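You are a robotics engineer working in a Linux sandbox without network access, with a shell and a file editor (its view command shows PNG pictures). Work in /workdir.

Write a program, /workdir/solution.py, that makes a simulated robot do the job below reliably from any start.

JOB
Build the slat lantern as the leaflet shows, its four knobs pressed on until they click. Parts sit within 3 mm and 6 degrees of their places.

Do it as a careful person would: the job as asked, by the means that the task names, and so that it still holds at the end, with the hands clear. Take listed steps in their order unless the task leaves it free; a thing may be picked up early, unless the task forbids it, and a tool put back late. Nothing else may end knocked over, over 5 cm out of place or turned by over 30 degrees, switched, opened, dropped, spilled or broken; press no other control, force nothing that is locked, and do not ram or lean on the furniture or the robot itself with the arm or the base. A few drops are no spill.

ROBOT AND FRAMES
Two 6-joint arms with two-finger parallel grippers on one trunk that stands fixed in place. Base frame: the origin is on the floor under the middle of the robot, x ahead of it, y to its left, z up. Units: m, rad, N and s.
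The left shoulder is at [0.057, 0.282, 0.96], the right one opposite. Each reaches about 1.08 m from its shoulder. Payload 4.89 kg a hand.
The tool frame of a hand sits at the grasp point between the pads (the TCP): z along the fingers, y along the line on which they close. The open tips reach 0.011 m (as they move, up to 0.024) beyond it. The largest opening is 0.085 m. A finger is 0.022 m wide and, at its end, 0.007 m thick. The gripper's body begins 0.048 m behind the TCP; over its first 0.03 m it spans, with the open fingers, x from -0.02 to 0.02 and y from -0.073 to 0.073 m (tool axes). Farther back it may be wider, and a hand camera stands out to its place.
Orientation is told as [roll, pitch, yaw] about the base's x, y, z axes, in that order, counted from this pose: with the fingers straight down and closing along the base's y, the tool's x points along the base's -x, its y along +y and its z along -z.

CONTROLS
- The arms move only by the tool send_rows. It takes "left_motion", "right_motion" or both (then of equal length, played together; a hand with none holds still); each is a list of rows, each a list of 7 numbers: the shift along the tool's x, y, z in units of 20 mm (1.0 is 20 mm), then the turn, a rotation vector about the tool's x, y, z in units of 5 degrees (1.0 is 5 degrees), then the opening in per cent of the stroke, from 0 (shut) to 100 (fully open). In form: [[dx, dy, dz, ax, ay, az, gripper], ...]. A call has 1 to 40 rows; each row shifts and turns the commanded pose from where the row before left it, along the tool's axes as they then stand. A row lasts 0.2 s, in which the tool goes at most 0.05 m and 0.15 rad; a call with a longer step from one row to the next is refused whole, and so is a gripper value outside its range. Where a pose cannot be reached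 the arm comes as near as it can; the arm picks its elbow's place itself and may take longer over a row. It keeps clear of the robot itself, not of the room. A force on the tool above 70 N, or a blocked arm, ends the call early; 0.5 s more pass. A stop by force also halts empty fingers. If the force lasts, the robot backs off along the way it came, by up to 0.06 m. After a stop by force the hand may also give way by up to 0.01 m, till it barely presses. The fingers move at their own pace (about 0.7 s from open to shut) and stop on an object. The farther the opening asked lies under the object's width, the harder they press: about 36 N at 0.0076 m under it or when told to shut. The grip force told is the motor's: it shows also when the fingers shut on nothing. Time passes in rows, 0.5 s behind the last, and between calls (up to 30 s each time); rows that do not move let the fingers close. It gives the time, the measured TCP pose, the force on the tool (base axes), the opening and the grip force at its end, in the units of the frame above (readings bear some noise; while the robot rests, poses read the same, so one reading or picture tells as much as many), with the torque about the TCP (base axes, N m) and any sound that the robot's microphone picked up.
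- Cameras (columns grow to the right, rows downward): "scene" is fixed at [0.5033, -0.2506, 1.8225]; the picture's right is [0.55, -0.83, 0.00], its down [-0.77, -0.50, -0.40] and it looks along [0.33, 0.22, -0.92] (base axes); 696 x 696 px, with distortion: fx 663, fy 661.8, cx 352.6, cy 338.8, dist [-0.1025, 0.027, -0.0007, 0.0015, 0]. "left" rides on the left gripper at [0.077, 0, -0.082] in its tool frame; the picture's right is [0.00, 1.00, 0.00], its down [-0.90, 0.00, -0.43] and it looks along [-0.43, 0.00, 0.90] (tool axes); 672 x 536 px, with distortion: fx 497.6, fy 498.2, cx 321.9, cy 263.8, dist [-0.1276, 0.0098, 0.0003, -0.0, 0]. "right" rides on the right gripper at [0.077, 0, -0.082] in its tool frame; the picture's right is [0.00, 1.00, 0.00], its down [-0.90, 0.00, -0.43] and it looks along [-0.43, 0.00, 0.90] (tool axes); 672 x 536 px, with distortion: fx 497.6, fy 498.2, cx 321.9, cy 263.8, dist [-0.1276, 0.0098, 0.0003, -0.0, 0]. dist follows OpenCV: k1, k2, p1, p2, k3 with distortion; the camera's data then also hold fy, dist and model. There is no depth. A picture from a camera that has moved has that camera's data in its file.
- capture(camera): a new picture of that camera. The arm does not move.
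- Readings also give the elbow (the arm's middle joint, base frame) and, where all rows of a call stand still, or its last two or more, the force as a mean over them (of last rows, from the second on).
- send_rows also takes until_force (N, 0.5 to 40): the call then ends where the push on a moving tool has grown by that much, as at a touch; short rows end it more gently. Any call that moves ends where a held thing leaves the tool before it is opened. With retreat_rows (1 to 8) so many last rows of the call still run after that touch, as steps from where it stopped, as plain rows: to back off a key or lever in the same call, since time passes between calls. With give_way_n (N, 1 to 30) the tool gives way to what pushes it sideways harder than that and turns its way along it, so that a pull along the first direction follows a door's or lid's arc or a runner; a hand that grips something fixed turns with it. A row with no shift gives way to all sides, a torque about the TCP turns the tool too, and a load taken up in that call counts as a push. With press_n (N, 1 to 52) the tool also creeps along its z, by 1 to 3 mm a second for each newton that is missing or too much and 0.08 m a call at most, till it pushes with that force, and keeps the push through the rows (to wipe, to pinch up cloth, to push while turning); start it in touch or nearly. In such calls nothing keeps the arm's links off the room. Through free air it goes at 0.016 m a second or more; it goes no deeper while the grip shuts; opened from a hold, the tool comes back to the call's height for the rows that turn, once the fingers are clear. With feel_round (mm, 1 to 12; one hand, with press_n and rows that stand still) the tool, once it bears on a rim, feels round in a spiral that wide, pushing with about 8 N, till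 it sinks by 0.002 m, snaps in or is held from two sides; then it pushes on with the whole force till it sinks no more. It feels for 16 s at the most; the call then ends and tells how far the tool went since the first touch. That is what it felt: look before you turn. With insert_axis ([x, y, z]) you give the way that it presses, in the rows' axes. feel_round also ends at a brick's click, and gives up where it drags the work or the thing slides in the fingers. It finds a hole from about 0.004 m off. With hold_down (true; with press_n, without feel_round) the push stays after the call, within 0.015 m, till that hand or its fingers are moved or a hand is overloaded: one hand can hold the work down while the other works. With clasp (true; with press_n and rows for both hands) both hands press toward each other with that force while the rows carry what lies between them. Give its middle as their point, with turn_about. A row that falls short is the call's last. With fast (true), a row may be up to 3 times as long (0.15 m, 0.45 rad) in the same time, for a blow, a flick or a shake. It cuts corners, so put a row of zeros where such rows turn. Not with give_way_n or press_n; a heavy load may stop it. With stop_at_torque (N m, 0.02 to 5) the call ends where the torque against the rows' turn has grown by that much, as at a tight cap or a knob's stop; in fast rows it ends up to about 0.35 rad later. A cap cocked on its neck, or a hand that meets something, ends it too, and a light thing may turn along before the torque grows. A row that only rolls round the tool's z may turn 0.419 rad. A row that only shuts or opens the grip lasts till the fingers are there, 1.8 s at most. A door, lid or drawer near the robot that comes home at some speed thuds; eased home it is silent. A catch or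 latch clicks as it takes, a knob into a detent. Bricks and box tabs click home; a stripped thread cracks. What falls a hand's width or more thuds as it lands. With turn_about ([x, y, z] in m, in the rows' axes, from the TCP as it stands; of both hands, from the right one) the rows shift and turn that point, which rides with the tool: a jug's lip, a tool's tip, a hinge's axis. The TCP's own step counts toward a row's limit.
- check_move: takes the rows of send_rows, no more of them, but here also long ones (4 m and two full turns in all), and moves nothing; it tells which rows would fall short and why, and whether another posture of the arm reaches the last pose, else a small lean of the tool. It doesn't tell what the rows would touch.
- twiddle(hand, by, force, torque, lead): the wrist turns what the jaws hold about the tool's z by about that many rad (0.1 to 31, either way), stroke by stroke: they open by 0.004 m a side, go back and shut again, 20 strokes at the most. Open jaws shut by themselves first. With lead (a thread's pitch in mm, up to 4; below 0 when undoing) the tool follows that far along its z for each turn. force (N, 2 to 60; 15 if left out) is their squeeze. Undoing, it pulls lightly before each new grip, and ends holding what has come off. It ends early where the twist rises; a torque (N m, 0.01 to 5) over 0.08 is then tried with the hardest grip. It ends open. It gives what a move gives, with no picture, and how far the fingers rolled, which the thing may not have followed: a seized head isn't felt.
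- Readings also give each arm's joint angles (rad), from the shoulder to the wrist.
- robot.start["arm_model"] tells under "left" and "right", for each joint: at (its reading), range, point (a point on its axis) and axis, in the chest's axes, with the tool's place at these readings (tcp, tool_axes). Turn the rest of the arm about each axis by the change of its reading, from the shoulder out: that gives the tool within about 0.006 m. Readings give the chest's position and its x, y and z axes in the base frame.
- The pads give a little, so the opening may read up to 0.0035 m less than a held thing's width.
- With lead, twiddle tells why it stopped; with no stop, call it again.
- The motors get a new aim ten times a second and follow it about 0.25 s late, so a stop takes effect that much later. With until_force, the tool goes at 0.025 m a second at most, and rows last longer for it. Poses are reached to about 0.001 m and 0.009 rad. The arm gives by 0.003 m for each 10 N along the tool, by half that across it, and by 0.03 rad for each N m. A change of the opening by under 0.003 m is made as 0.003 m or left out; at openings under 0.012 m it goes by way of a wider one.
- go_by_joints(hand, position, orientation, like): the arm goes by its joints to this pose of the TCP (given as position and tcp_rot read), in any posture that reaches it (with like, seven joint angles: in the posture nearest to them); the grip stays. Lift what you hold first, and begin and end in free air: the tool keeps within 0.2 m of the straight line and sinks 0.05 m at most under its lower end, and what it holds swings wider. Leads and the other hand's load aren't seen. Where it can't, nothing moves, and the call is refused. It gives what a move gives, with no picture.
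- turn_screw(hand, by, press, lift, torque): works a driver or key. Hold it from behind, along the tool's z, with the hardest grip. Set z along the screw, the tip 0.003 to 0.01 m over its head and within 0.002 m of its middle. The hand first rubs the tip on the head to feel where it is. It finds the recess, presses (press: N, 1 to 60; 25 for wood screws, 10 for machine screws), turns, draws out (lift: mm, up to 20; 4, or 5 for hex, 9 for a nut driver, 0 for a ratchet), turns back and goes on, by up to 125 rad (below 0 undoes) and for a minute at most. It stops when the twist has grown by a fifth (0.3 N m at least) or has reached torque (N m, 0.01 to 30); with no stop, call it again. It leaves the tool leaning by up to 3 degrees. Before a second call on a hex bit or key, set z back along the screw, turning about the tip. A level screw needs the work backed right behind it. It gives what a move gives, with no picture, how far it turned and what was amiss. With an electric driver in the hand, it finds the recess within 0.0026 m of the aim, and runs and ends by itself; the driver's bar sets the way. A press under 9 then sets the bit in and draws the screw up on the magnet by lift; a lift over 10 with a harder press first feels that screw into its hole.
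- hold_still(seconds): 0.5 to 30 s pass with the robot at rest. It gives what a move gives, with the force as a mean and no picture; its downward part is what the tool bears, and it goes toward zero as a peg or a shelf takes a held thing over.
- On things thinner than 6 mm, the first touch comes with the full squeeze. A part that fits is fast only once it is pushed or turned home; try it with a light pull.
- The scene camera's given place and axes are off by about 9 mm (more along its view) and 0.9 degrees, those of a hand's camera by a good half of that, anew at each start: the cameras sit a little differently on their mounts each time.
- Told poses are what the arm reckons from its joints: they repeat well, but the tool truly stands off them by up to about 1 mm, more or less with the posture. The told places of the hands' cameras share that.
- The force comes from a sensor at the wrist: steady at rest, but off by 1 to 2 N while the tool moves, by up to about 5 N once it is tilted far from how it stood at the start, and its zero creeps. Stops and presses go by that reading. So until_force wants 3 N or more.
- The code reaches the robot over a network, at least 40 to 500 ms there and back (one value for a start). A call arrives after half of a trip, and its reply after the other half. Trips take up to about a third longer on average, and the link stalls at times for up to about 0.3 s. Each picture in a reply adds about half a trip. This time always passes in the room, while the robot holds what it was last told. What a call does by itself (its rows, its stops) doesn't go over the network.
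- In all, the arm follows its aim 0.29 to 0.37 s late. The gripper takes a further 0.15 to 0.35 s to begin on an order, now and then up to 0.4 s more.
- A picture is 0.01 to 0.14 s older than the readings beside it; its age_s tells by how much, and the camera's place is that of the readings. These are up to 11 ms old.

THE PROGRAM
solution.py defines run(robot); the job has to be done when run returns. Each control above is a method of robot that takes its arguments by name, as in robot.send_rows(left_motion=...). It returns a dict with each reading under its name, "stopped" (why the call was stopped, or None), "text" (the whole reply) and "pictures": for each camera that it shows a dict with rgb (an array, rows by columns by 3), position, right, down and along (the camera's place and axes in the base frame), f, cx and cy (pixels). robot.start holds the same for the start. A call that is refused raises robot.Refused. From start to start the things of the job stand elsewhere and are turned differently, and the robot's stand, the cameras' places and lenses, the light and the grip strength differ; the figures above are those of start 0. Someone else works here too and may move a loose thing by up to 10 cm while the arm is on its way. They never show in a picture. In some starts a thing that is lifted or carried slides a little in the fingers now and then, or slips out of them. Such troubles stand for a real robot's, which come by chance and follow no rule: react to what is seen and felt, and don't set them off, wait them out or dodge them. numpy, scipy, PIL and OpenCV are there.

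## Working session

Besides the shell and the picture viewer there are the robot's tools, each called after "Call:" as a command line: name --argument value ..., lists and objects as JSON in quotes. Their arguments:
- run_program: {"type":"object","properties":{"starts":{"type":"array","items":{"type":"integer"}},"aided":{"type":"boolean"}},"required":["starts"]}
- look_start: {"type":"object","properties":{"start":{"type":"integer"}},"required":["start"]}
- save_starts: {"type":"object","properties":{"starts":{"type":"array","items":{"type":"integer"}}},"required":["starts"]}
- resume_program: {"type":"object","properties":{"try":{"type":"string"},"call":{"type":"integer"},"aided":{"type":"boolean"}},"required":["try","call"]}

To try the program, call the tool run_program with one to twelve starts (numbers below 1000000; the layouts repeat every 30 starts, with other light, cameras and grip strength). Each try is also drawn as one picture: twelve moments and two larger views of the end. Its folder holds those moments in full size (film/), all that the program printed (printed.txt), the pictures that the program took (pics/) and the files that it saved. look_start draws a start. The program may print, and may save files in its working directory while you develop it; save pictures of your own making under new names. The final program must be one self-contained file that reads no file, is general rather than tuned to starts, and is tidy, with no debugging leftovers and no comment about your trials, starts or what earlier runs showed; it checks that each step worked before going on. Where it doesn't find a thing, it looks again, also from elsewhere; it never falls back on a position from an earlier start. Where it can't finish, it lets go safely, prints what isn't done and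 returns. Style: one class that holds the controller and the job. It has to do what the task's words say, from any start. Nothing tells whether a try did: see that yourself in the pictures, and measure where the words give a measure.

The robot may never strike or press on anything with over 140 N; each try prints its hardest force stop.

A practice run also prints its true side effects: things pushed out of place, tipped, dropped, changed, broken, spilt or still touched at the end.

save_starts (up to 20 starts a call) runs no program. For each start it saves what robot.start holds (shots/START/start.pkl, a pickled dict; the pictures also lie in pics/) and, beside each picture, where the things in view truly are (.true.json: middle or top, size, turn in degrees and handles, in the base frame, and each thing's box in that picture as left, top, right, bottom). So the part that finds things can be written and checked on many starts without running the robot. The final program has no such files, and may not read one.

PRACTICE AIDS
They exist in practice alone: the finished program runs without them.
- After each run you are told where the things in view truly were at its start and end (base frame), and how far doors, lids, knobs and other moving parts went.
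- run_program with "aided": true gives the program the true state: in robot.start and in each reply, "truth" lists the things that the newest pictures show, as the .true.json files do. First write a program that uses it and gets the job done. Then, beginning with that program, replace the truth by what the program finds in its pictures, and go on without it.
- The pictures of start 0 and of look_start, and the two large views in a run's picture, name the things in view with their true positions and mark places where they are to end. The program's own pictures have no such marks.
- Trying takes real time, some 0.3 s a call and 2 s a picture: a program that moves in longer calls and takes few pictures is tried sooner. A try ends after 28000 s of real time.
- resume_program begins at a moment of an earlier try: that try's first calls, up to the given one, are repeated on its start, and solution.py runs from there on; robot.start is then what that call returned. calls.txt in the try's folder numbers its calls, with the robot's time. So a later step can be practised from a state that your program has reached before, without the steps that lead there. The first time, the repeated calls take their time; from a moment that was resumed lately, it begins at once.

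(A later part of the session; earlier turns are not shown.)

```bash
cd /workdir/dev; ls; wc -l p*.py; ls ../runs | tail -20
```

```text
dv.py
e1.py
e10.py
e11.py
e12.py
e13.py
e14.py
e15.py
e16.py
e17.py
e18.py
e2.py
e3.py
e4.py
e5.py
e6.py
e7.py
ed.py
ex4.py
ex_lib.py
hook.py
layouts.pkl
mk.sh
mock.py
mock2.py
mock3.py
near.py
old
ortho.py
p1_geometry.py
p2_parts.py
p3_vision.py
p4_search.py
p5.v5.bak
p5_arm.py
p6_job.py
p6_job.v4.bak
p6_job.v5.bak
p6_job.v7.bak
res.py
scen.py
scen2.py
sup.py
sv.py
t10.py
t11.py
t12.py
t13.out
t13.py
t14.py
t15.py
t20.py
t21.py
t22.py
t23.py
t24.py
t25.py
t26.py
t27.py
t28.py
t30.py
t31.py
t32.py
t33.py
t40.py
t41.py
t42.py
t43.py
t44.py
t45.py
t46.py
t47.py
t48.py
t49.py
t50.py
t51.py
t52.py
t53.py
t54.py
t55.py
t56.py
t57.py
t58.py
t59.py
t60.py
t61.py
t8.py
t9.py
tr.sh
util.py
v7
   244 p1_geometry.py
   195 p2_parts.py
   199 p3_vision.py
   335 p4_search.py
   244 p5_arm.py
   908 p6_job.py
  2125 total
019_start88
019_start89
019_start90
019_start91
019_start93
019_start95
020_start84
021_start86
022_start89
023_start93
024_start95
025_start86
026_start100
026_start101
026_start102
026_start103
026_start109
026_start97
026_start98
026_start99
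```

```bash
cd /workdir/dev; cat p1_geometry.py p2_parts.py
```

```text
"""Builds the slat lantern with two arms, guided by the hand cameras and by touch."""
import functools
import itertools
from types import SimpleNamespace as Record

import cv2
import numpy as np
from scipy.spatial.transform import Rotation

MM = 0.001
DEG = np.pi / 180
X, Y, Z = np.eye(3)


# ---------------------------------------------------------------- poses (4 x 4 matrices)

def shift(x=0.0, y=0.0, z=0.0):
    pose = np.eye(4)
    pose[:3, 3] = x, y, z
    return pose


def turn(axis, angle):
    pose = np.eye(4)
    pose[:3, :3] = cv2.Rodrigues(np.asarray(axis, float) * angle)[0]
    return pose


def screw(twist):
    """The pose of a shift (first three numbers) and a rotation vector (last three)."""
    return shift(*twist[:3]) @ turn(twist[3:], 1.0)


def twist_of(pose):
    return np.r_[pose[:3, 3], Rotation.from_matrix(pose[:3, :3]).as_rotvec()]


def inv(pose):
    out = np.eye(4)
    out[:3, :3] = pose[:3, :3].T
    out[:3, 3] = -pose[:3, :3].T @ pose[:3, 3]
    return out


def apply(pose, points):
    """Points moved by one pose, or by each of several."""
    origin = pose[..., :3, 3]
    return np.asarray(points) @ np.swapaxes(pose[..., :3, :3], -1, -2) + (origin if pose.ndim == 2 else origin[:, None])


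def spot(pose):
    return pose[:3, 3].copy()


def moved_to(pose, point):
    out = pose.copy()
    out[:3, 3] = point
    return out


def raised(pose, height):
    return shift(z=height) @ pose


def heading(pose):
    return np.arctan2(pose[1, 0], pose[0, 0])


def lean(pose):
    return np.arccos(np.clip(abs(pose[2, 2]), 0, 1))


def angle_between(a, b):
    return np.arccos(np.clip((np.sum(a[:3, :3] * b[:3, :3]) - 1) / 2, -1, 1))


def norm(v):
    return np.linalg.norm(v, axis=-1)


def unit(v):
    return v / np.maximum(norm(v), 1e-12)[..., None]


# ---------------------------------------------------------------- shapes
# A shape has solids (boxes and cylinders) and balls that fill them, for hiding and clearance;
# edges (points with tangents); and lathes (round surfaces, whose outline depends on the eye).

def box(x, y, z, paint=None, pose=np.eye(4)):
    lo, hi = np.sort(np.array([x, y, z], float)).T * MM
    return Record(pose=pose @ shift(*(lo + hi) / 2), half=(hi - lo) / 2, round=False, paint=paint)


def rod(radius, z, paint=None, pose=np.eye(4)):
    half = np.array([radius, radius, (z[1] - z[0]) / 2]) * MM
    return Record(pose=pose @ shift(z=(z[0] + z[1]) / 2 * MM), half=half, round=True, paint=paint)


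def line(a, b, step=4.0, weight=1.0, trim=0.8):
    """Edge samples [point, tangent, weight] between two points given in mm."""
    a, b = np.array(a, float), np.array(b, float)
    length = norm(b - a)
    count = max(2, int(round(length / step)))
    along = trim + (np.arange(count) + 0.5) / count * (length - 2 * trim)
    tangent = (b - a) / length
    return np.c_[(a + along[:, None] * tangent) * MM, np.tile(tangent, (count, 1)), np.full(count, weight)]


def loop(corners, z, **options):
    return np.vstack([line((*a, z), (*b, z), **options) for a, b in zip(corners, np.roll(corners, -1, 0))])


def rectangle(half_x, half_y, x=0.0, y=0.0):
    return np.array([(-1, -1), (1, -1), (1, 1), (-1, 1)]) * (half_x, half_y) + (x, y)


def prism(corners, z, foot=0.3, **options):
    """The edges of an upright prism; those of its foot lie in shadow and count less."""
    uprights = [line((*c, z[0]), (*c, z[1]), **options) for c in corners]
    return np.vstack([loop(corners, z[1], **options), loop(corners, z[0], **{**options, "weight": foot}), *uprights])


def circle(radius, z, x=0.0, y=0.0, count=40, weight=1.0, pose=np.eye(4)):
    a = (np.arange(count) + 0.5) * 2 * np.pi / count
    points = np.c_[x + radius * np.cos(a), y + radius * np.sin(a), np.full(count, z)] * MM
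    return np.c_[apply(pose, points), np.c_[-np.sin(a), np.cos(a), 0 * a] @ pose[:3, :3].T, np.full(count, weight)]


def lathe(profile, step=2.0, pose=np.eye(4)):
    """A round surface from its profile, a list of (radius, height) in mm."""
    profile = np.array(profile, float)
    samples = np.vstack([line((a[0], 0, a[1]), (b[0], 0, b[1]), step, trim=0) for a, b in zip(profile, profile[1:])])
    normals = unit(np.diff(profile, axis=0))[:, ::-1] * (1, -1)
    return Record(pose=pose, r=samples[:, 0], z=samples[:, 2], dr=samples[:, 3], dz=samples[:, 5],
                  bends=[(circle(*bend), below, above) for bend, below, above in zip(profile[1:-1], normals, normals[1:])])


def balls_in(solid, largest):
    """Balls [centre, radius] that fill a solid's outer layer."""
    radius = min(solid.half.min(), largest)
    core = solid.half - radius
    axes = [np.linspace(-c, c, int(np.ceil(2 * c / max(1.7 * radius, 0.75 * largest) - 1e-6)) + 1) for c in core]
    centres = np.array(list(itertools.product(*axes)))
    centres = centres[(np.abs(centres) > core - 1e-6).any(1)]
    if solid.round:
        centres[:, :2] = unit(centres[:, :2]) * np.abs(centres[:, :2]).max(1, keepdims=True)
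    return np.c_[apply(solid.pose, centres), np.full(len(centres), radius)]


def shape(solids, edges=(), lathes=(), ball=8 * MM):
    balls = [balls_in(solid, ball) for solid in solids]
    return Record(solids=pack(solids), paints=[solid.paint for solid in solids], lathes=lathes,
                  edges=np.vstack([np.zeros((0, 7)), *edges]), balls=np.vstack(balls),
                  ball_paints=np.repeat([str(solid.paint) for solid in solids], [len(b) for b in balls]))


def pack(solids):
    return Record(pose=np.array([s.pose for s in solids]).reshape(-1, 4, 4),
                  half=np.array([s.half for s in solids]).reshape(-1, 3),
                  round=np.array([s.round for s in solids], bool))


def solids_of(things):
    """The solids of these things, in the frame that their poses are given in."""
    if not things:
        return pack([])
    return Record(pose=np.concatenate([t.pose @ t.shape.solids.pose for t in things]),
                  half=np.concatenate([t.shape.solids.half for t in things]),
                  round=np.concatenate([t.shape.solids.round for t in things]))


def carried_balls(pose, form):
    return np.c_[apply(pose, form.balls[:, :3]), form.balls[:, 3]]


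def moved_edges(pose, edges):
    return np.c_[apply(pose, edges[:, :3]), edges[:, 3:6] @ pose[:3, :3].T, edges[:, 6]]


def merged(things):
    """One shape for several things, in the frame of the first."""
    parts = [Record(shape=t.shape, pose=inv(things[0].pose) @ t.pose) for t in things]
    return Record(solids=solids_of(parts), paints=[paint for p in parts for paint in p.shape.paints],
                  lathes=[Record(**{**vars(surface), "pose": p.pose @ surface.pose}) for p in parts for surface in p.shape.lathes],
                  edges=np.vstack([moved_edges(p.pose, p.shape.edges) for p in parts]),
                  balls=np.vstack([carried_balls(p.pose, p.shape) for p in parts]),
                  ball_paints=np.concatenate([p.shape.ball_paints for p in parts]))


def local_points(solids, points):
    """Points in the frame of each solid: an array of solids by points by 3."""
    return (points[None] - solids.pose[:, None, :3, 3]) @ solids.pose[:, :3, :3]


def distances(solids, points):
    """Signed distances, solids by points."""
    p = np.abs(local_points(solids, points))
    q = p - solids.half[:, None]
    q[solids.round, :, 0] = norm(p[solids.round, :, :2]) - solids.half[solids.round, None, 0]
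    q[solids.round, :, 1] = -1
    return norm(np.maximum(q, 0)) + np.minimum(q.max(-1), 0)


def hidden(solids, eye, points, grow):
    """Which points the solids, grown by so much, hide from the eye."""
    if not len(solids.half) or not len(points):
        return np.zeros(len(points), bool)
    start = local_points(solids, eye[None])
    ray = local_points(solids, points) - start
    ray[np.abs(ray) < 1e-9] = 1e-9
    half = solids.half[:, None] + grow
    a, b = (-half - start) / ray, (half - start) / ray
    enter, leave = np.minimum(a, b).max(-1), np.maximum(a, b).min(-1)
    r = solids.round
    if r.any():
        s, d = start[r, :, :2], ray[r, :, :2]
        dd, sd = (d * d).sum(-1), (s * d).sum(-1)
        square = sd * sd - dd * ((s * s).sum(-1) - half[r, :, 0] ** 2)
        root = np.sqrt(np.maximum(square, 0))
        enter[r] = np.maximum(enter[r], np.where(square > 0, (-sd - root) / dd, np.inf))
        leave[r] = np.minimum(leave[r], (-sd + root) / dd)
    return ((enter < leave) & (leave > 0) & (enter < 1 - (max(grow, 0) * 3) / norm(points - eye))).any(0)


def outline(form, eye):
    """The edge samples of a shape that can be seen from an eye given in its frame."""
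    rows = [form.edges]
    for surface in form.lathes:
        e = apply(inv(surface.pose), eye)
        cosine = (surface.r + (e[2] - surface.z) * surface.dr / surface.dz) / max(norm(e[:2]), 1e-9)
        ok = np.abs(cosine) < 1
        r, z, dr, dz = surface.r[ok], surface.z[ok], surface.dr[ok], surface.dz[ok]
        found = []
        for side in (-1, 1):
            a = np.arctan2(e[1], e[0]) + side * np.arccos(cosine[ok])
            points = np.c_[r * np.cos(a), r * np.sin(a), z]
            tangents = unit(np.cross(np.c_[dz * np.cos(a), dz * np.sin(a), -dr], points - e))
            found.append(np.c_[points, tangents, np.ones(len(r))])
        for ring, below, above in surface.bends:
            sight = np.c_[((e - ring[:, :3])[:, :2] * unit(ring[:, :2])).sum(1), e[2] - ring[:, 2]]
            found.append(ring[(sight @ below) * (sight @ above) < 0])
        rows.append(moved_edges(surface.pose, np.vstack(found)))
    rows = np.vstack(rows)
    return rows[~hidden(form.solids, eye, rows[:, :3], -0.15 * MM)]


# ---------------------------------------------------------------- the parts
# Shapes are given in mm. Each has its origin in the middle of its foot, a post at its shoulder.

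TABLE_TOP = 0.74
BASE_TOP = 28 * MM
RECESS_DEPTH = 4 * MM
DISH_FLOOR = 4 * MM
POST_TOP = 120 * MM
TENON = 17 * MM
PIN = 26 * MM
SLAT_HEIGHT = 39 * MM
FRAME_TOP = 12 * MM
HANDLE = 50 * MM
KNOB_HEIGHT = 24 * MM
SOCKETS = rectangle(55, 55)
POST_PLACES = [shift(x * MM, 0, 26 * MM) for x in (-93, -31, 31, 93)]
SLAT_PLACES = [shift(31 * k * MM, 0, 6 * MM) @ turn(Z, 90 * DEG) for k in range(-4, 5)]
LAYERS = "red", "yellow", "teal"


def base_shape():
    return shape([box((-75, 75), (-75, 75), (0, 28), "walnut")],
                 [prism(rectangle(74.9, 74.9), (0, 28), step=6), circle(26.85, 28, weight=0.5),
                  *[loop(rectangle(6.5, 6.5, *centre), 28, step=1.5, weight=2) for centre in SOCKETS]])


def post_shape(paint, grooves):
    """A post with a groove in its +x face and, if it has two, one in its +y face."""
    p, g, b, top = 11.85, 3.8, 5.9, 120
    corners = [(-p, -p), (p, -p), *([(p, -g), (b, -g), (b, g), (p, g)] if grooves else []), (p, p)]
    plan = [((-p, b), (-p, b)), ((b, p), (-p, -g)), ((b, p), (g, p))]
    if grooves == 2:
        corners += [(g, p), (g, b), (-g, b), (-g, p)]
        plan += [((-p, -g), (b, p)), ((g, b), (b, p))]
    else:
        plan += [((-p, b), (b, p))]
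    corners = np.array(corners + [(-p, p)])
    solids = [box(x, y, (0, top), paint) for x, y in plan]
    solids += [box((-6, 6), (-6, 6), (-17, 0), "beech"), rod(3.5, (top, 146), "beech")]
    edges = [loop(corners, top, step=1.2, trim=0.6), loop(corners, 0, step=1.2, trim=0.6, weight=0.7),
             *[line((*c, 0), (*c, top), weight=1 if np.abs(c).min() == p else 0.4) for c in corners],
             prism(rectangle(6, 6), (0, -17), foot=0.1, step=2, weight=0.5), circle(3.5, top, count=16, weight=0.5)]
    return shape(solids, edges, [lathe([(3.5, top), (3.5, 142.4), (1.3, 146)], 1.3)])


def slat_shape(paint):
    l, t, h = 48.2, 2.85, 39
    edges = [line((-l, y, z), (l, y, z), 3) for y in (-t, t) for z in (0, h)]
    edges += [line((x, -t, z), (x, t, z), 0.6) for x in (-l, l) for z in (0, h)]
    edges += [line((*c, 0), (*c, h), 2.5) for c in rectangle(l, t)]
    return shape([box((-l, l), (-t, t), (0, h), paint)], edges)


def frame_shape():
    """The top frame; its handle runs along x."""
    handle = shift(z=HANDLE) @ turn(Y, 90 * DEG)
    solids = [box(x, y, (0, 12), "walnut") for s in (-1, 1) for x, y in (((-75, 75), (40 * s, 75 * s)), ((40 * s, 75 * s), (-40, 40)))]
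    solids += [rod(8, (-31.5, 31.5), "beech", handle), rod(2, (-55, 55), None, handle),
               *[rod(2, (12, 50), None, shift(x * MM)) for x in (-55, 55)]]
    edges = [prism(rectangle(74.9, 74.9), (0, 12), step=5), prism(rectangle(40, 40), (0, 12), step=5),
             *[circle(4.2, 12, *centre, count=24) for centre in SOCKETS],
             *[circle(8, z, count=16, weight=0.5, pose=handle) for z in (-31.3, 31.3)]]
    return shape(solids, edges, [lathe([(8, -31), (8, 31)], 3, handle)])


def knob_shape():
    profile = [(9, 0), (10.93, 1.9), (10.93, 15.5), (8.5, 21), (5.3, 23.2), (0.5, 24)]
    return shape([rod(9, (0, 20), "brass"), rod(10.93, (1.9, 15.5), "brass"), rod(5.3, (20, 23.3), "brass")],
                 [circle(9, 0)], [lathe(profile, 1.2)], 5 * MM)


def dish_shape():
    return shape([rod(25.1, (0, 19.6), "brass"), rod(26, (0.9, 19.1), "brass")],
                 [circle(20.15, 19.6, weight=0.6), circle(25.55, 19.55, count=50, weight=0.3)],
                 [lathe([(25.1, 0), (26, 0.9), (26, 19.1), (25.1, 20)])])


def candle_shape():
    return shape([rod(18.8, (0, 68.5), "wax"), rod(1, (68.5, 77))], [circle(18.7, 68.5, weight=0.7), circle(18.7, 0.8, weight=0.5)],
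                 [lathe([(18.8, 1), (18.8, 68)], 3)])


def post_rack_shape():
    return shape([box((-124.8, 124.8), (-27.9, 27.9), (0, 25.8), "beech")], [prism(rectangle(124.8, 27.9), (0, 25.8))])


def slat_rack_shape():
    return shape([box((-139.8, 139.8), (-56.9, 56.9), (0, 15.7), "beech")], [prism(rectangle(139.8, 56.9), (0, 15.7))], ball=12 * MM)


def leaflet_shape():
    """A board that leans back along +x from its lower edge, on a prop."""
    board = shift(z=5.5 * MM) @ turn(Y, 30 * DEG)
    corners = apply(board, np.array([(0, -210, 0), (0, 210, 0), (0, 210, 297), (0, -210, 297)]) * MM) / MM
    return shape([box((0, 4), (-210, 210), (0, 297), "paper", board), box((100, 180), (-210, 210), (0, 160))],
                 [line(a, b, 8) for a, b in zip(corners, np.roll(corners, -1, 0))], ball=0.04)


def table_shape():
    """The table top, from the middle of its near edge, and the wall beyond its right end."""
    return shape([box((0, 700), (-698, 698), (-60, 0)), box((-900, 900), (-745, -1000), (-700, 1500))],
                 [line((0, -690, 0), (0, 690, 0), 20), *[line((10, y, 0), (500, y, 0), 8) for y in (-698, 698)]], ball=1)


def tip_reach(width):
    """How far the fingertips stand out beyond the TCP at this opening."""
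    return np.sqrt((57.15 * MM) ** 2 - (width / 2 - 5.67 * MM) ** 2) - 32.66 * MM


@functools.lru_cache(256)
def gripper_shape(width):
    """The gripper in its tool frame, with the edges of the finger pads."""
    tip = tip_reach(width) / MM
    solids = [box((-19, 19), (-24, 24), (-48, -66)), box((-19, 19), (-43, 43), (-66, -97)),
              box((-54, -35), (-18, 18), (-84, -130))]
    edges = []
    for side in (-1, 1):
        face, skin, outer, spine, knuckle = side * (width / 2 / MM + np.array([0.05, 1.65, 6.65, 13, 32]))
        solids += [box((-11, 11), (face, outer), (tip - 37.7, tip - 2)), box((-8, 8), (face, outer), (tip - 6.6, tip)),
                   box((-7.5, 7.5), (outer, spine), (tip - 40, tip - 6.5)), box((-13, 13), (face + side, spine + side * 2), (tip - 39, -55)),
                   box((-13, 13), (spine, knuckle), (tip - 42, tip - 56))]
        top, foot = np.array([knuckle - side * 5, tip - 51]), np.array([side * 62, -78])
        slant = turn(X, np.arctan2(*(top - foot) * (-1, 1)))
        solids.append(box((-14, 14), (-7, 7), (-7, norm(top - foot) + 3), pose=shift(0, *foot * MM) @ slant))
        edges += [line((11, skin, tip - 32.7), (11, skin, tip - 4.8), 1), line((11, outer, tip - 29.7), (11, outer, tip - 4.8), 1),
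                  line((9.4, face, tip - 1.22), (9.4, outer, tip - 1.22), 0.5), line((-11, face, tip - 37.66), (-11, face, tip - 4.8), 1),
                  line((-6.2, face, tip), (6.2, face, tip), 1), line((-11, face, tip - 37.66), (-11, skin + side * 1.5, tip - 37.66), 0.5, trim=0.5)]
    return shape(solids, edges, ball=9 * MM)


CAMERA_MOUNT = shift(0.077, 0, -0.082) @ turn(Y, -25.5 * DEG) @ turn(Z, 90 * DEG)
CAMERA = shape([box((-13, 13), (-13, 13), (-26, 0)), box((-6, 6), (0, 50), (-27, -15))])
UPRIGHT = np.eye(4)
LYING = {"dish": shift(-10 * MM, 0, 26 * MM) @ turn(Y, 90 * DEG),
         "candle": shift(-34 * MM, 0, 19 * MM) @ turn(Y, 90 * DEG),
         "knob": shift(-11 * MM, 0, 11 * MM) @ turn(Y, 90 * DEG),
         "post": shift(-60 * MM, 0, 12 * MM) @ turn(Y, 90 * DEG),
         "slat": shift(0, 19.5 * MM, 2.85 * MM) @ turn(X, 90 * DEG)}
HEIGHTS = {"dish": 20 * MM, "candle": 68.5 * MM, "knob": KNOB_HEIGHT, "post": POST_TOP, "slat": SLAT_HEIGHT}
UPSIDE_DOWN = {name: shift(z=height) @ turn(X, np.pi) for name, height in HEIGHTS.items()}
ON_END = shift(-19.5 * MM, 0, 48.2 * MM) @ turn(Y, 90 * DEG)


def kind(form, *rests):
    """A kind of thing. Each rest is a way in which it lies on the table, with the range of headings to try (degrees)."""
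    return Record(shape=form, rests=rests)


def round_kind(form, lying):
    return kind(form, (UPRIGHT, 0, 0), *[(lying, yaw, yaw) for yaw in range(0, 360, 20)])


KINDS = {
    "table": kind(table_shape()),
    "leaflet": kind(leaflet_shape(), (UPRIGHT, -28, 30)),
    "base": kind(base_shape(), (UPRIGHT, -45, 45)),
    "frame": kind(frame_shape(), (UPRIGHT, 0, 180)),
    "post rack": kind(post_rack_shape(), (UPRIGHT, -90, 90)),
    "slat rack": kind(slat_rack_shape(), (UPRIGHT, -90, 90)),
    "dish": round_kind(dish_shape(), LYING["dish"]),
    "candle": round_kind(candle_shape(), LYING["candle"]),
    "knob": round_kind(knob_shape(), LYING["knob"]),
    "corner post": kind(post_shape("white", 2)),
    "door post": kind(post_shape("walnut", 1)),
    "any post": kind(post_shape("any post", 0)),
    "any slat": kind(slat_shape("any slat")),
    **{f"{paint} slat": kind(slat_shape(paint)) for paint in LAYERS},
}
ROUND = "dish", "candle", "knob"
STOCK = {"post rack": ("any post", POST_PLACES), "slat rack": ("any slat", SLAT_PLACES)}


def new_thing(name, pose, on=None):
    """A thing on the table, or on another thing that it moves with."""
    return Record(name=name, shape=KINDS[name].shape, pose=pose, on=on)


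def family(thing):
    return thing.name.split()[-1]


def top_height(thing):
    balls = carried_balls(thing.pose, thing.shape)
    return (balls[:, 2] + balls[:, 3]).max()


def fallen(thing):
    return lean(thing.pose) > 20 * DEG or thing.name in ROUND and thing.pose[2, 2] < 0


def flipped(thing, pose):
    """The pose of a part that fills the same room upside down."""
    return pose @ UPSIDE_DOWN[family(thing)]
```

```bash
cd /workdir/dev; cat p3_vision.py
```

```text
# ---------------------------------------------------------------- fitting shapes to pictures

GAMMA = 2.2
FAINT_EDGE = 2.5     # grey levels a pixel
EDGE_NOISE = 1.0     # pixels; neighbouring samples err alike


def make_view(picture, tool, width, mount):
    """A hand camera's picture, with the pose and the opening of its hand."""
    rgb = picture["rgb"].astype(np.float32)
    return Record(rgb=rgb, image=cv2.GaussianBlur((rgb / 255) ** GAMMA, (0, 0), 0.6), edges=edge_field(rgb),
                  heed=np.ones(rgb.shape[:2], np.float32), upright_weight=1, paints=None,
                  focal=np.array([picture["f"], picture["fy"]]), centre=np.array([picture["cx"], picture["cy"]]), dist=picture["dist"],
                  tool=tool, mount=mount, gripper=Record(shape=gripper_shape(round(width, 4)), pose=tool))


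def project(view, points):
    """Pixels of points given in the camera's frame."""
    depth = np.maximum(points[..., 2], 1e-3)
    x, y = points[..., 0] / depth, points[..., 1] / depth
    k1, k2, p1, p2, k3 = view.dist
    r2 = np.minimum(x * x + y * y, 1.5)
    gain = 1 + r2 * (k1 + r2 * (k2 + r2 * k3))
    u = x * gain + 2 * p1 * x * y + p2 * (r2 + 2 * x * x)
    v = y * gain + p1 * (r2 + 2 * y * y) + 2 * p2 * x * y
    return np.stack([u, v], -1) * view.focal + view.centre


def camera_of(view):
    return view.tool @ view.mount.pose


def pixels_of(view, points):
    return project(view, apply(inv(camera_of(view)), points))


def in_picture(view, pixels, border):
    return ((pixels > border) & (pixels < np.array(view.image.shape[1::-1]) - 1 - border)).all(-1)


def sample(image, pixels):
    flat = pixels.reshape(-1, pixels.shape[-2], 2).astype(np.float32)
    out = cv2.remap(image, flat[..., 0], flat[..., 1], cv2.INTER_LINEAR, borderMode=cv2.BORDER_REPLICATE)
    return out.reshape(pixels.shape[:-1] + image.shape[2:])


def seen_edges(view, thing, others):
    """The edge samples of a thing that this view should show, with their pixels and normals."""
    camera = camera_of(view)
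    rows = outline(thing.shape, apply(inv(thing.pose), spot(camera)))
    to_camera = inv(camera) @ thing.pose
    pixels = project(view, apply(to_camera, rows[:, :3]))
    along = project(view, apply(to_camera, rows[:, :3] + rows[:, 3:6] * MM)) - pixels
    scale = view.focal[0] * MM / np.maximum(apply(to_camera, rows[:, :3])[:, 2], 1e-3)
    ok = in_picture(view, pixels, 5) & (norm(along) > 0.2 * scale)
    blockers = solids_of([t for t in [*others, view.gripper] if t is not thing])
    ok[ok] = ~hidden(blockers, spot(camera), apply(thing.pose, rows[ok, :3]), 0.6 * MM)
    along = unit(along[ok])
    return Record(view=view, points=rows[ok, :3], weight=rows[ok, 6] * np.maximum(view.upright_weight, along[:, 0] ** 2),
                  pixels=pixels[ok], normals=np.c_[-along[:, 1], along[:, 0]])


def match_edges(edges, span):
    """Finds for each sample the picture's edge within span pixels along its normal."""
    steps = np.arange(-np.ceil(span) - 1.5, np.ceil(span) + 1.6, 0.5)
    along = np.c_[edges.normals[:, 1], -edges.normals[:, 0]]
    grid = edges.pixels[:, None] + steps[None, :, None] * edges.normals[:, None]
    profile = sum(sample(edges.view.image, grid + k * along[:, None]) for k in (-1.5, -0.5, 0.5, 1.5)) / 4
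    heed = sample(edges.view.heed, grid[:, 2:-2])
    slope = norm(profile[:, 3:] - profile[:, :-3])
    slope = slope[:, 1:] + slope[:, :-1]
    grey = 255 * profile ** (1 / GAMMA)
    contrast = norm(grey[:, 5:-1] - grey[:, 1:-5]) / 2 * heed[:, 1:-1]
    offsets = steps[2:-2]
    middle = slope[:, 1:-1]
    peak = (middle >= slope[:, :-2]) & (middle > slope[:, 2:])
    merit = peak * np.sqrt(contrast) * np.exp(-0.5 * (offsets[1:-1] / (0.8 * span)) ** 2)
    best = merit.argmax(1)
    index = np.arange(len(best))
    a, b, c = slope[index, best], slope[index, best + 1], slope[index, best + 2]
    edges.offset = offsets[best + 1] + np.clip(0.25 * (c - a) / np.maximum(2 * b - a - c, 1e-9), -0.5, 0.5)
    edges.strength = np.where(merit.max(1) > 0, contrast[index, best], 0)
    edges.trust = np.clip((edges.strength - FAINT_EDGE) / (3 * FAINT_EDGE), 0, 1)
    edges.found = edges.pixels + edges.offset[:, None] * edges.normals


def fit(jobs, others=(), mount=None, spans=(5, 3, 2, 1.5)):
    """Moves things, and the camera on its mount if given, till their edges match the pictures.

    A job has a thing, its views, and the frame and spread (six numbers) in which it may move.
    Each job gets its support: the share of its edges that the pictures bear out.
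    """
    size = 6 * len(jobs) + 6
    spread = np.concatenate([job.spread for job in jobs] + [mount.spread if mount else np.zeros(6)])
    free = spread > 0
    state = np.zeros(size)
    starts = [job.thing.pose for job in jobs]
    mount_start = mount.pose if mount else None
    for span in spans:
        matched = []
            for view in job.views:
                edges = seen_edges(view, job.thing, others)
                if len(edges.points):
                    match_edges(edges, span)
                    matched.append((k, edges))
        for _ in range(3):
            normal = np.diag(1 / np.where(free, spread, 1) ** 2)
            pull = -normal @ state
            for k, edges in matched:
                job, view = jobs[k], edges.view
                to_camera = inv(camera_of(view))
                world = apply(job.thing.pose, edges.points)
                local = apply(to_camera, world)
                pixels = project(view, local)
                edges.miss = ((edges.found - pixels) * edges.normals).sum(1)
                slope = np.stack([((project(view, local + 1e-5 * axis) - pixels) * edges.normals).sum(1) / 1e-5
                                  for axis in (X, Y, Z)], 1)
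                rows = np.zeros((len(local), size))
                in_frame = slope @ (to_camera @ job.frame)[:3, :3]
                rows[:, 6 * k:6 * k + 6] = np.c_[in_frame, np.cross(apply(inv(job.frame), world) - state[6 * k:6 * k + 3], in_frame)]
                if mount is view.mount:
                    rows[:, -6:] = -np.c_[slope, np.cross(local, slope)]
                weight = edges.weight * edges.trust / (1 + (edges.miss / (0.25 * span)) ** 2) ** 2 / EDGE_NOISE ** 2
                normal += rows.T @ (rows * weight[:, None])
                pull += rows.T @ (weight * edges.miss)
            if free.any():
                state[free] += np.linalg.solve(normal[np.ix_(free, free)], pull[free])
                job.thing.pose = job.frame @ screw(state[6 * k:6 * k + 6]) @ inv(job.frame) @ starts[k]
            if mount:
                mount.pose = mount_start @ screw(state[-6:])
        job.edges = [edges for index, edges in matched if index == k]
        job.seen = sum(e.weight.sum() for e in job.edges)
        job.support = sum((e.weight * np.minimum(1, 3 * e.trust) * (np.abs(e.miss) < 1.0)).sum() for e in job.edges) / max(job.seen, 1e-6)
    return jobs


def job_for(thing, views, spread, frame=None):
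    """A fitting job; the spread is given in mm and degrees, about the thing's foot in the base's axes."""
    frame = shift(*spot(thing.pose)) if frame is None else frame
    return Record(thing=thing, views=views, frame=frame, spread=np.array(spread) * np.repeat([MM, DEG], 3))


def align(job, others=()):
    """Tries a grid of moves within the job's spread and keeps the one that lies best on edges."""
    edge_sets = [e for e in (seen_edges(view, job.thing, others) for view in job.views) if len(e.points)]
    if not edge_sets:
        return
    moves = []
    for edges in edge_sets:
        keep = slice(None, None, max(1, len(edges.points) * len(edge_sets) // 160))
        edges.points, edges.weight, edges.pixels, edges.normals = edges.points[keep], edges.weight[keep], edges.pixels[keep], edges.normals[keep]
        moves.append(np.stack([pixels_of(edges.view, apply(job.frame @ screw(0.01 * job.spread * axis) @ inv(job.frame) @ job.thing.pose, edges.points))
                               - edges.pixels for axis in np.eye(6)]) * 100)
    reach = np.max([np.percentile(norm(move), 80, axis=1) for move in moves], 0)
    counts = np.minimum(np.ceil(reach / 1.6), 14).astype(int)
    while np.prod(2 * counts + 1) > 12000:
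        counts[counts.argmax()] -= 1
    grid = np.array(list(itertools.product(*[np.linspace(-1, 1, 2 * n + 1) if n else [0.0] for n in counts])))
    score = 0
    for edges, move in zip(edge_sets, moves):
        pixels = edges.pixels + np.tensordot(grid, move, 1)
        field = sample(edges.view.edges, pixels)
        nx, ny = edges.normals.T
        across = np.sqrt(np.maximum(field[..., 0] * nx * nx + 2 * field[..., 1] * nx * ny + field[..., 2] * ny * ny, 0))
        score = score + (across / (across + 4 * FAINT_EDGE) * in_picture(edges.view, pixels, 1)) @ edges.weight
    best = grid[(score * (1 - 0.03 * (grid ** 2).mean(1))).argmax()]
    job.thing.pose = job.frame @ screw(best * job.spread) @ inv(job.frame) @ job.thing.pose


def edge_field(image):
    """The colour gradient's structure tensor (xx, xy, yy) at each pixel."""
    smooth = cv2.GaussianBlur(image, (0, 0), 1.0)
    gx, gy = cv2.Scharr(smooth, -1, 1, 0) / 32, cv2.Scharr(smooth, -1, 0, 1) / 32
    return np.dstack([(gx * gx).sum(2), (gx * gy).sum(2), (gy * gy).sum(2)])


def calibrate(views):
    """Finds where a hand's camera sits, from the finger pads in its pictures; tells how well they fit."""
    mount = views[0].mount
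    pads = Record(shape=views[0].gripper.shape, pose=np.eye(4))
    in_tool = [Record(**{**vars(view), "tool": np.eye(4), "gripper": pads}) for view in views]
    mount.spread = np.repeat([4 * MM, 0.6 * DEG], 3)
    best = 0, CAMERA_MOUNT
    for height in (0, 8, -8, 16, -16, 4, -4, 12, -12):
        mount.pose = shift(z=height * MM) @ CAMERA_MOUNT
        for spread in ((12, 12, 6), (3, 2, 5), (1, 1, 2)):
            align(job_for(pads, in_tool, [*spread, 0, 0, 0]))
            mount.pose, pads.pose = inv(pads.pose) @ mount.pose, np.eye(4)
        job, = fit([job_for(pads, in_tool, [0] * 6)], mount=mount, spans=(5, 4, 3, 2, 1.5))
        best = max(best, (job.support, mount.pose), key=lambda entry: entry[0])
        if best[0] > 0.95:
            break
    mount.pose = best[1]
    return best[0]
```

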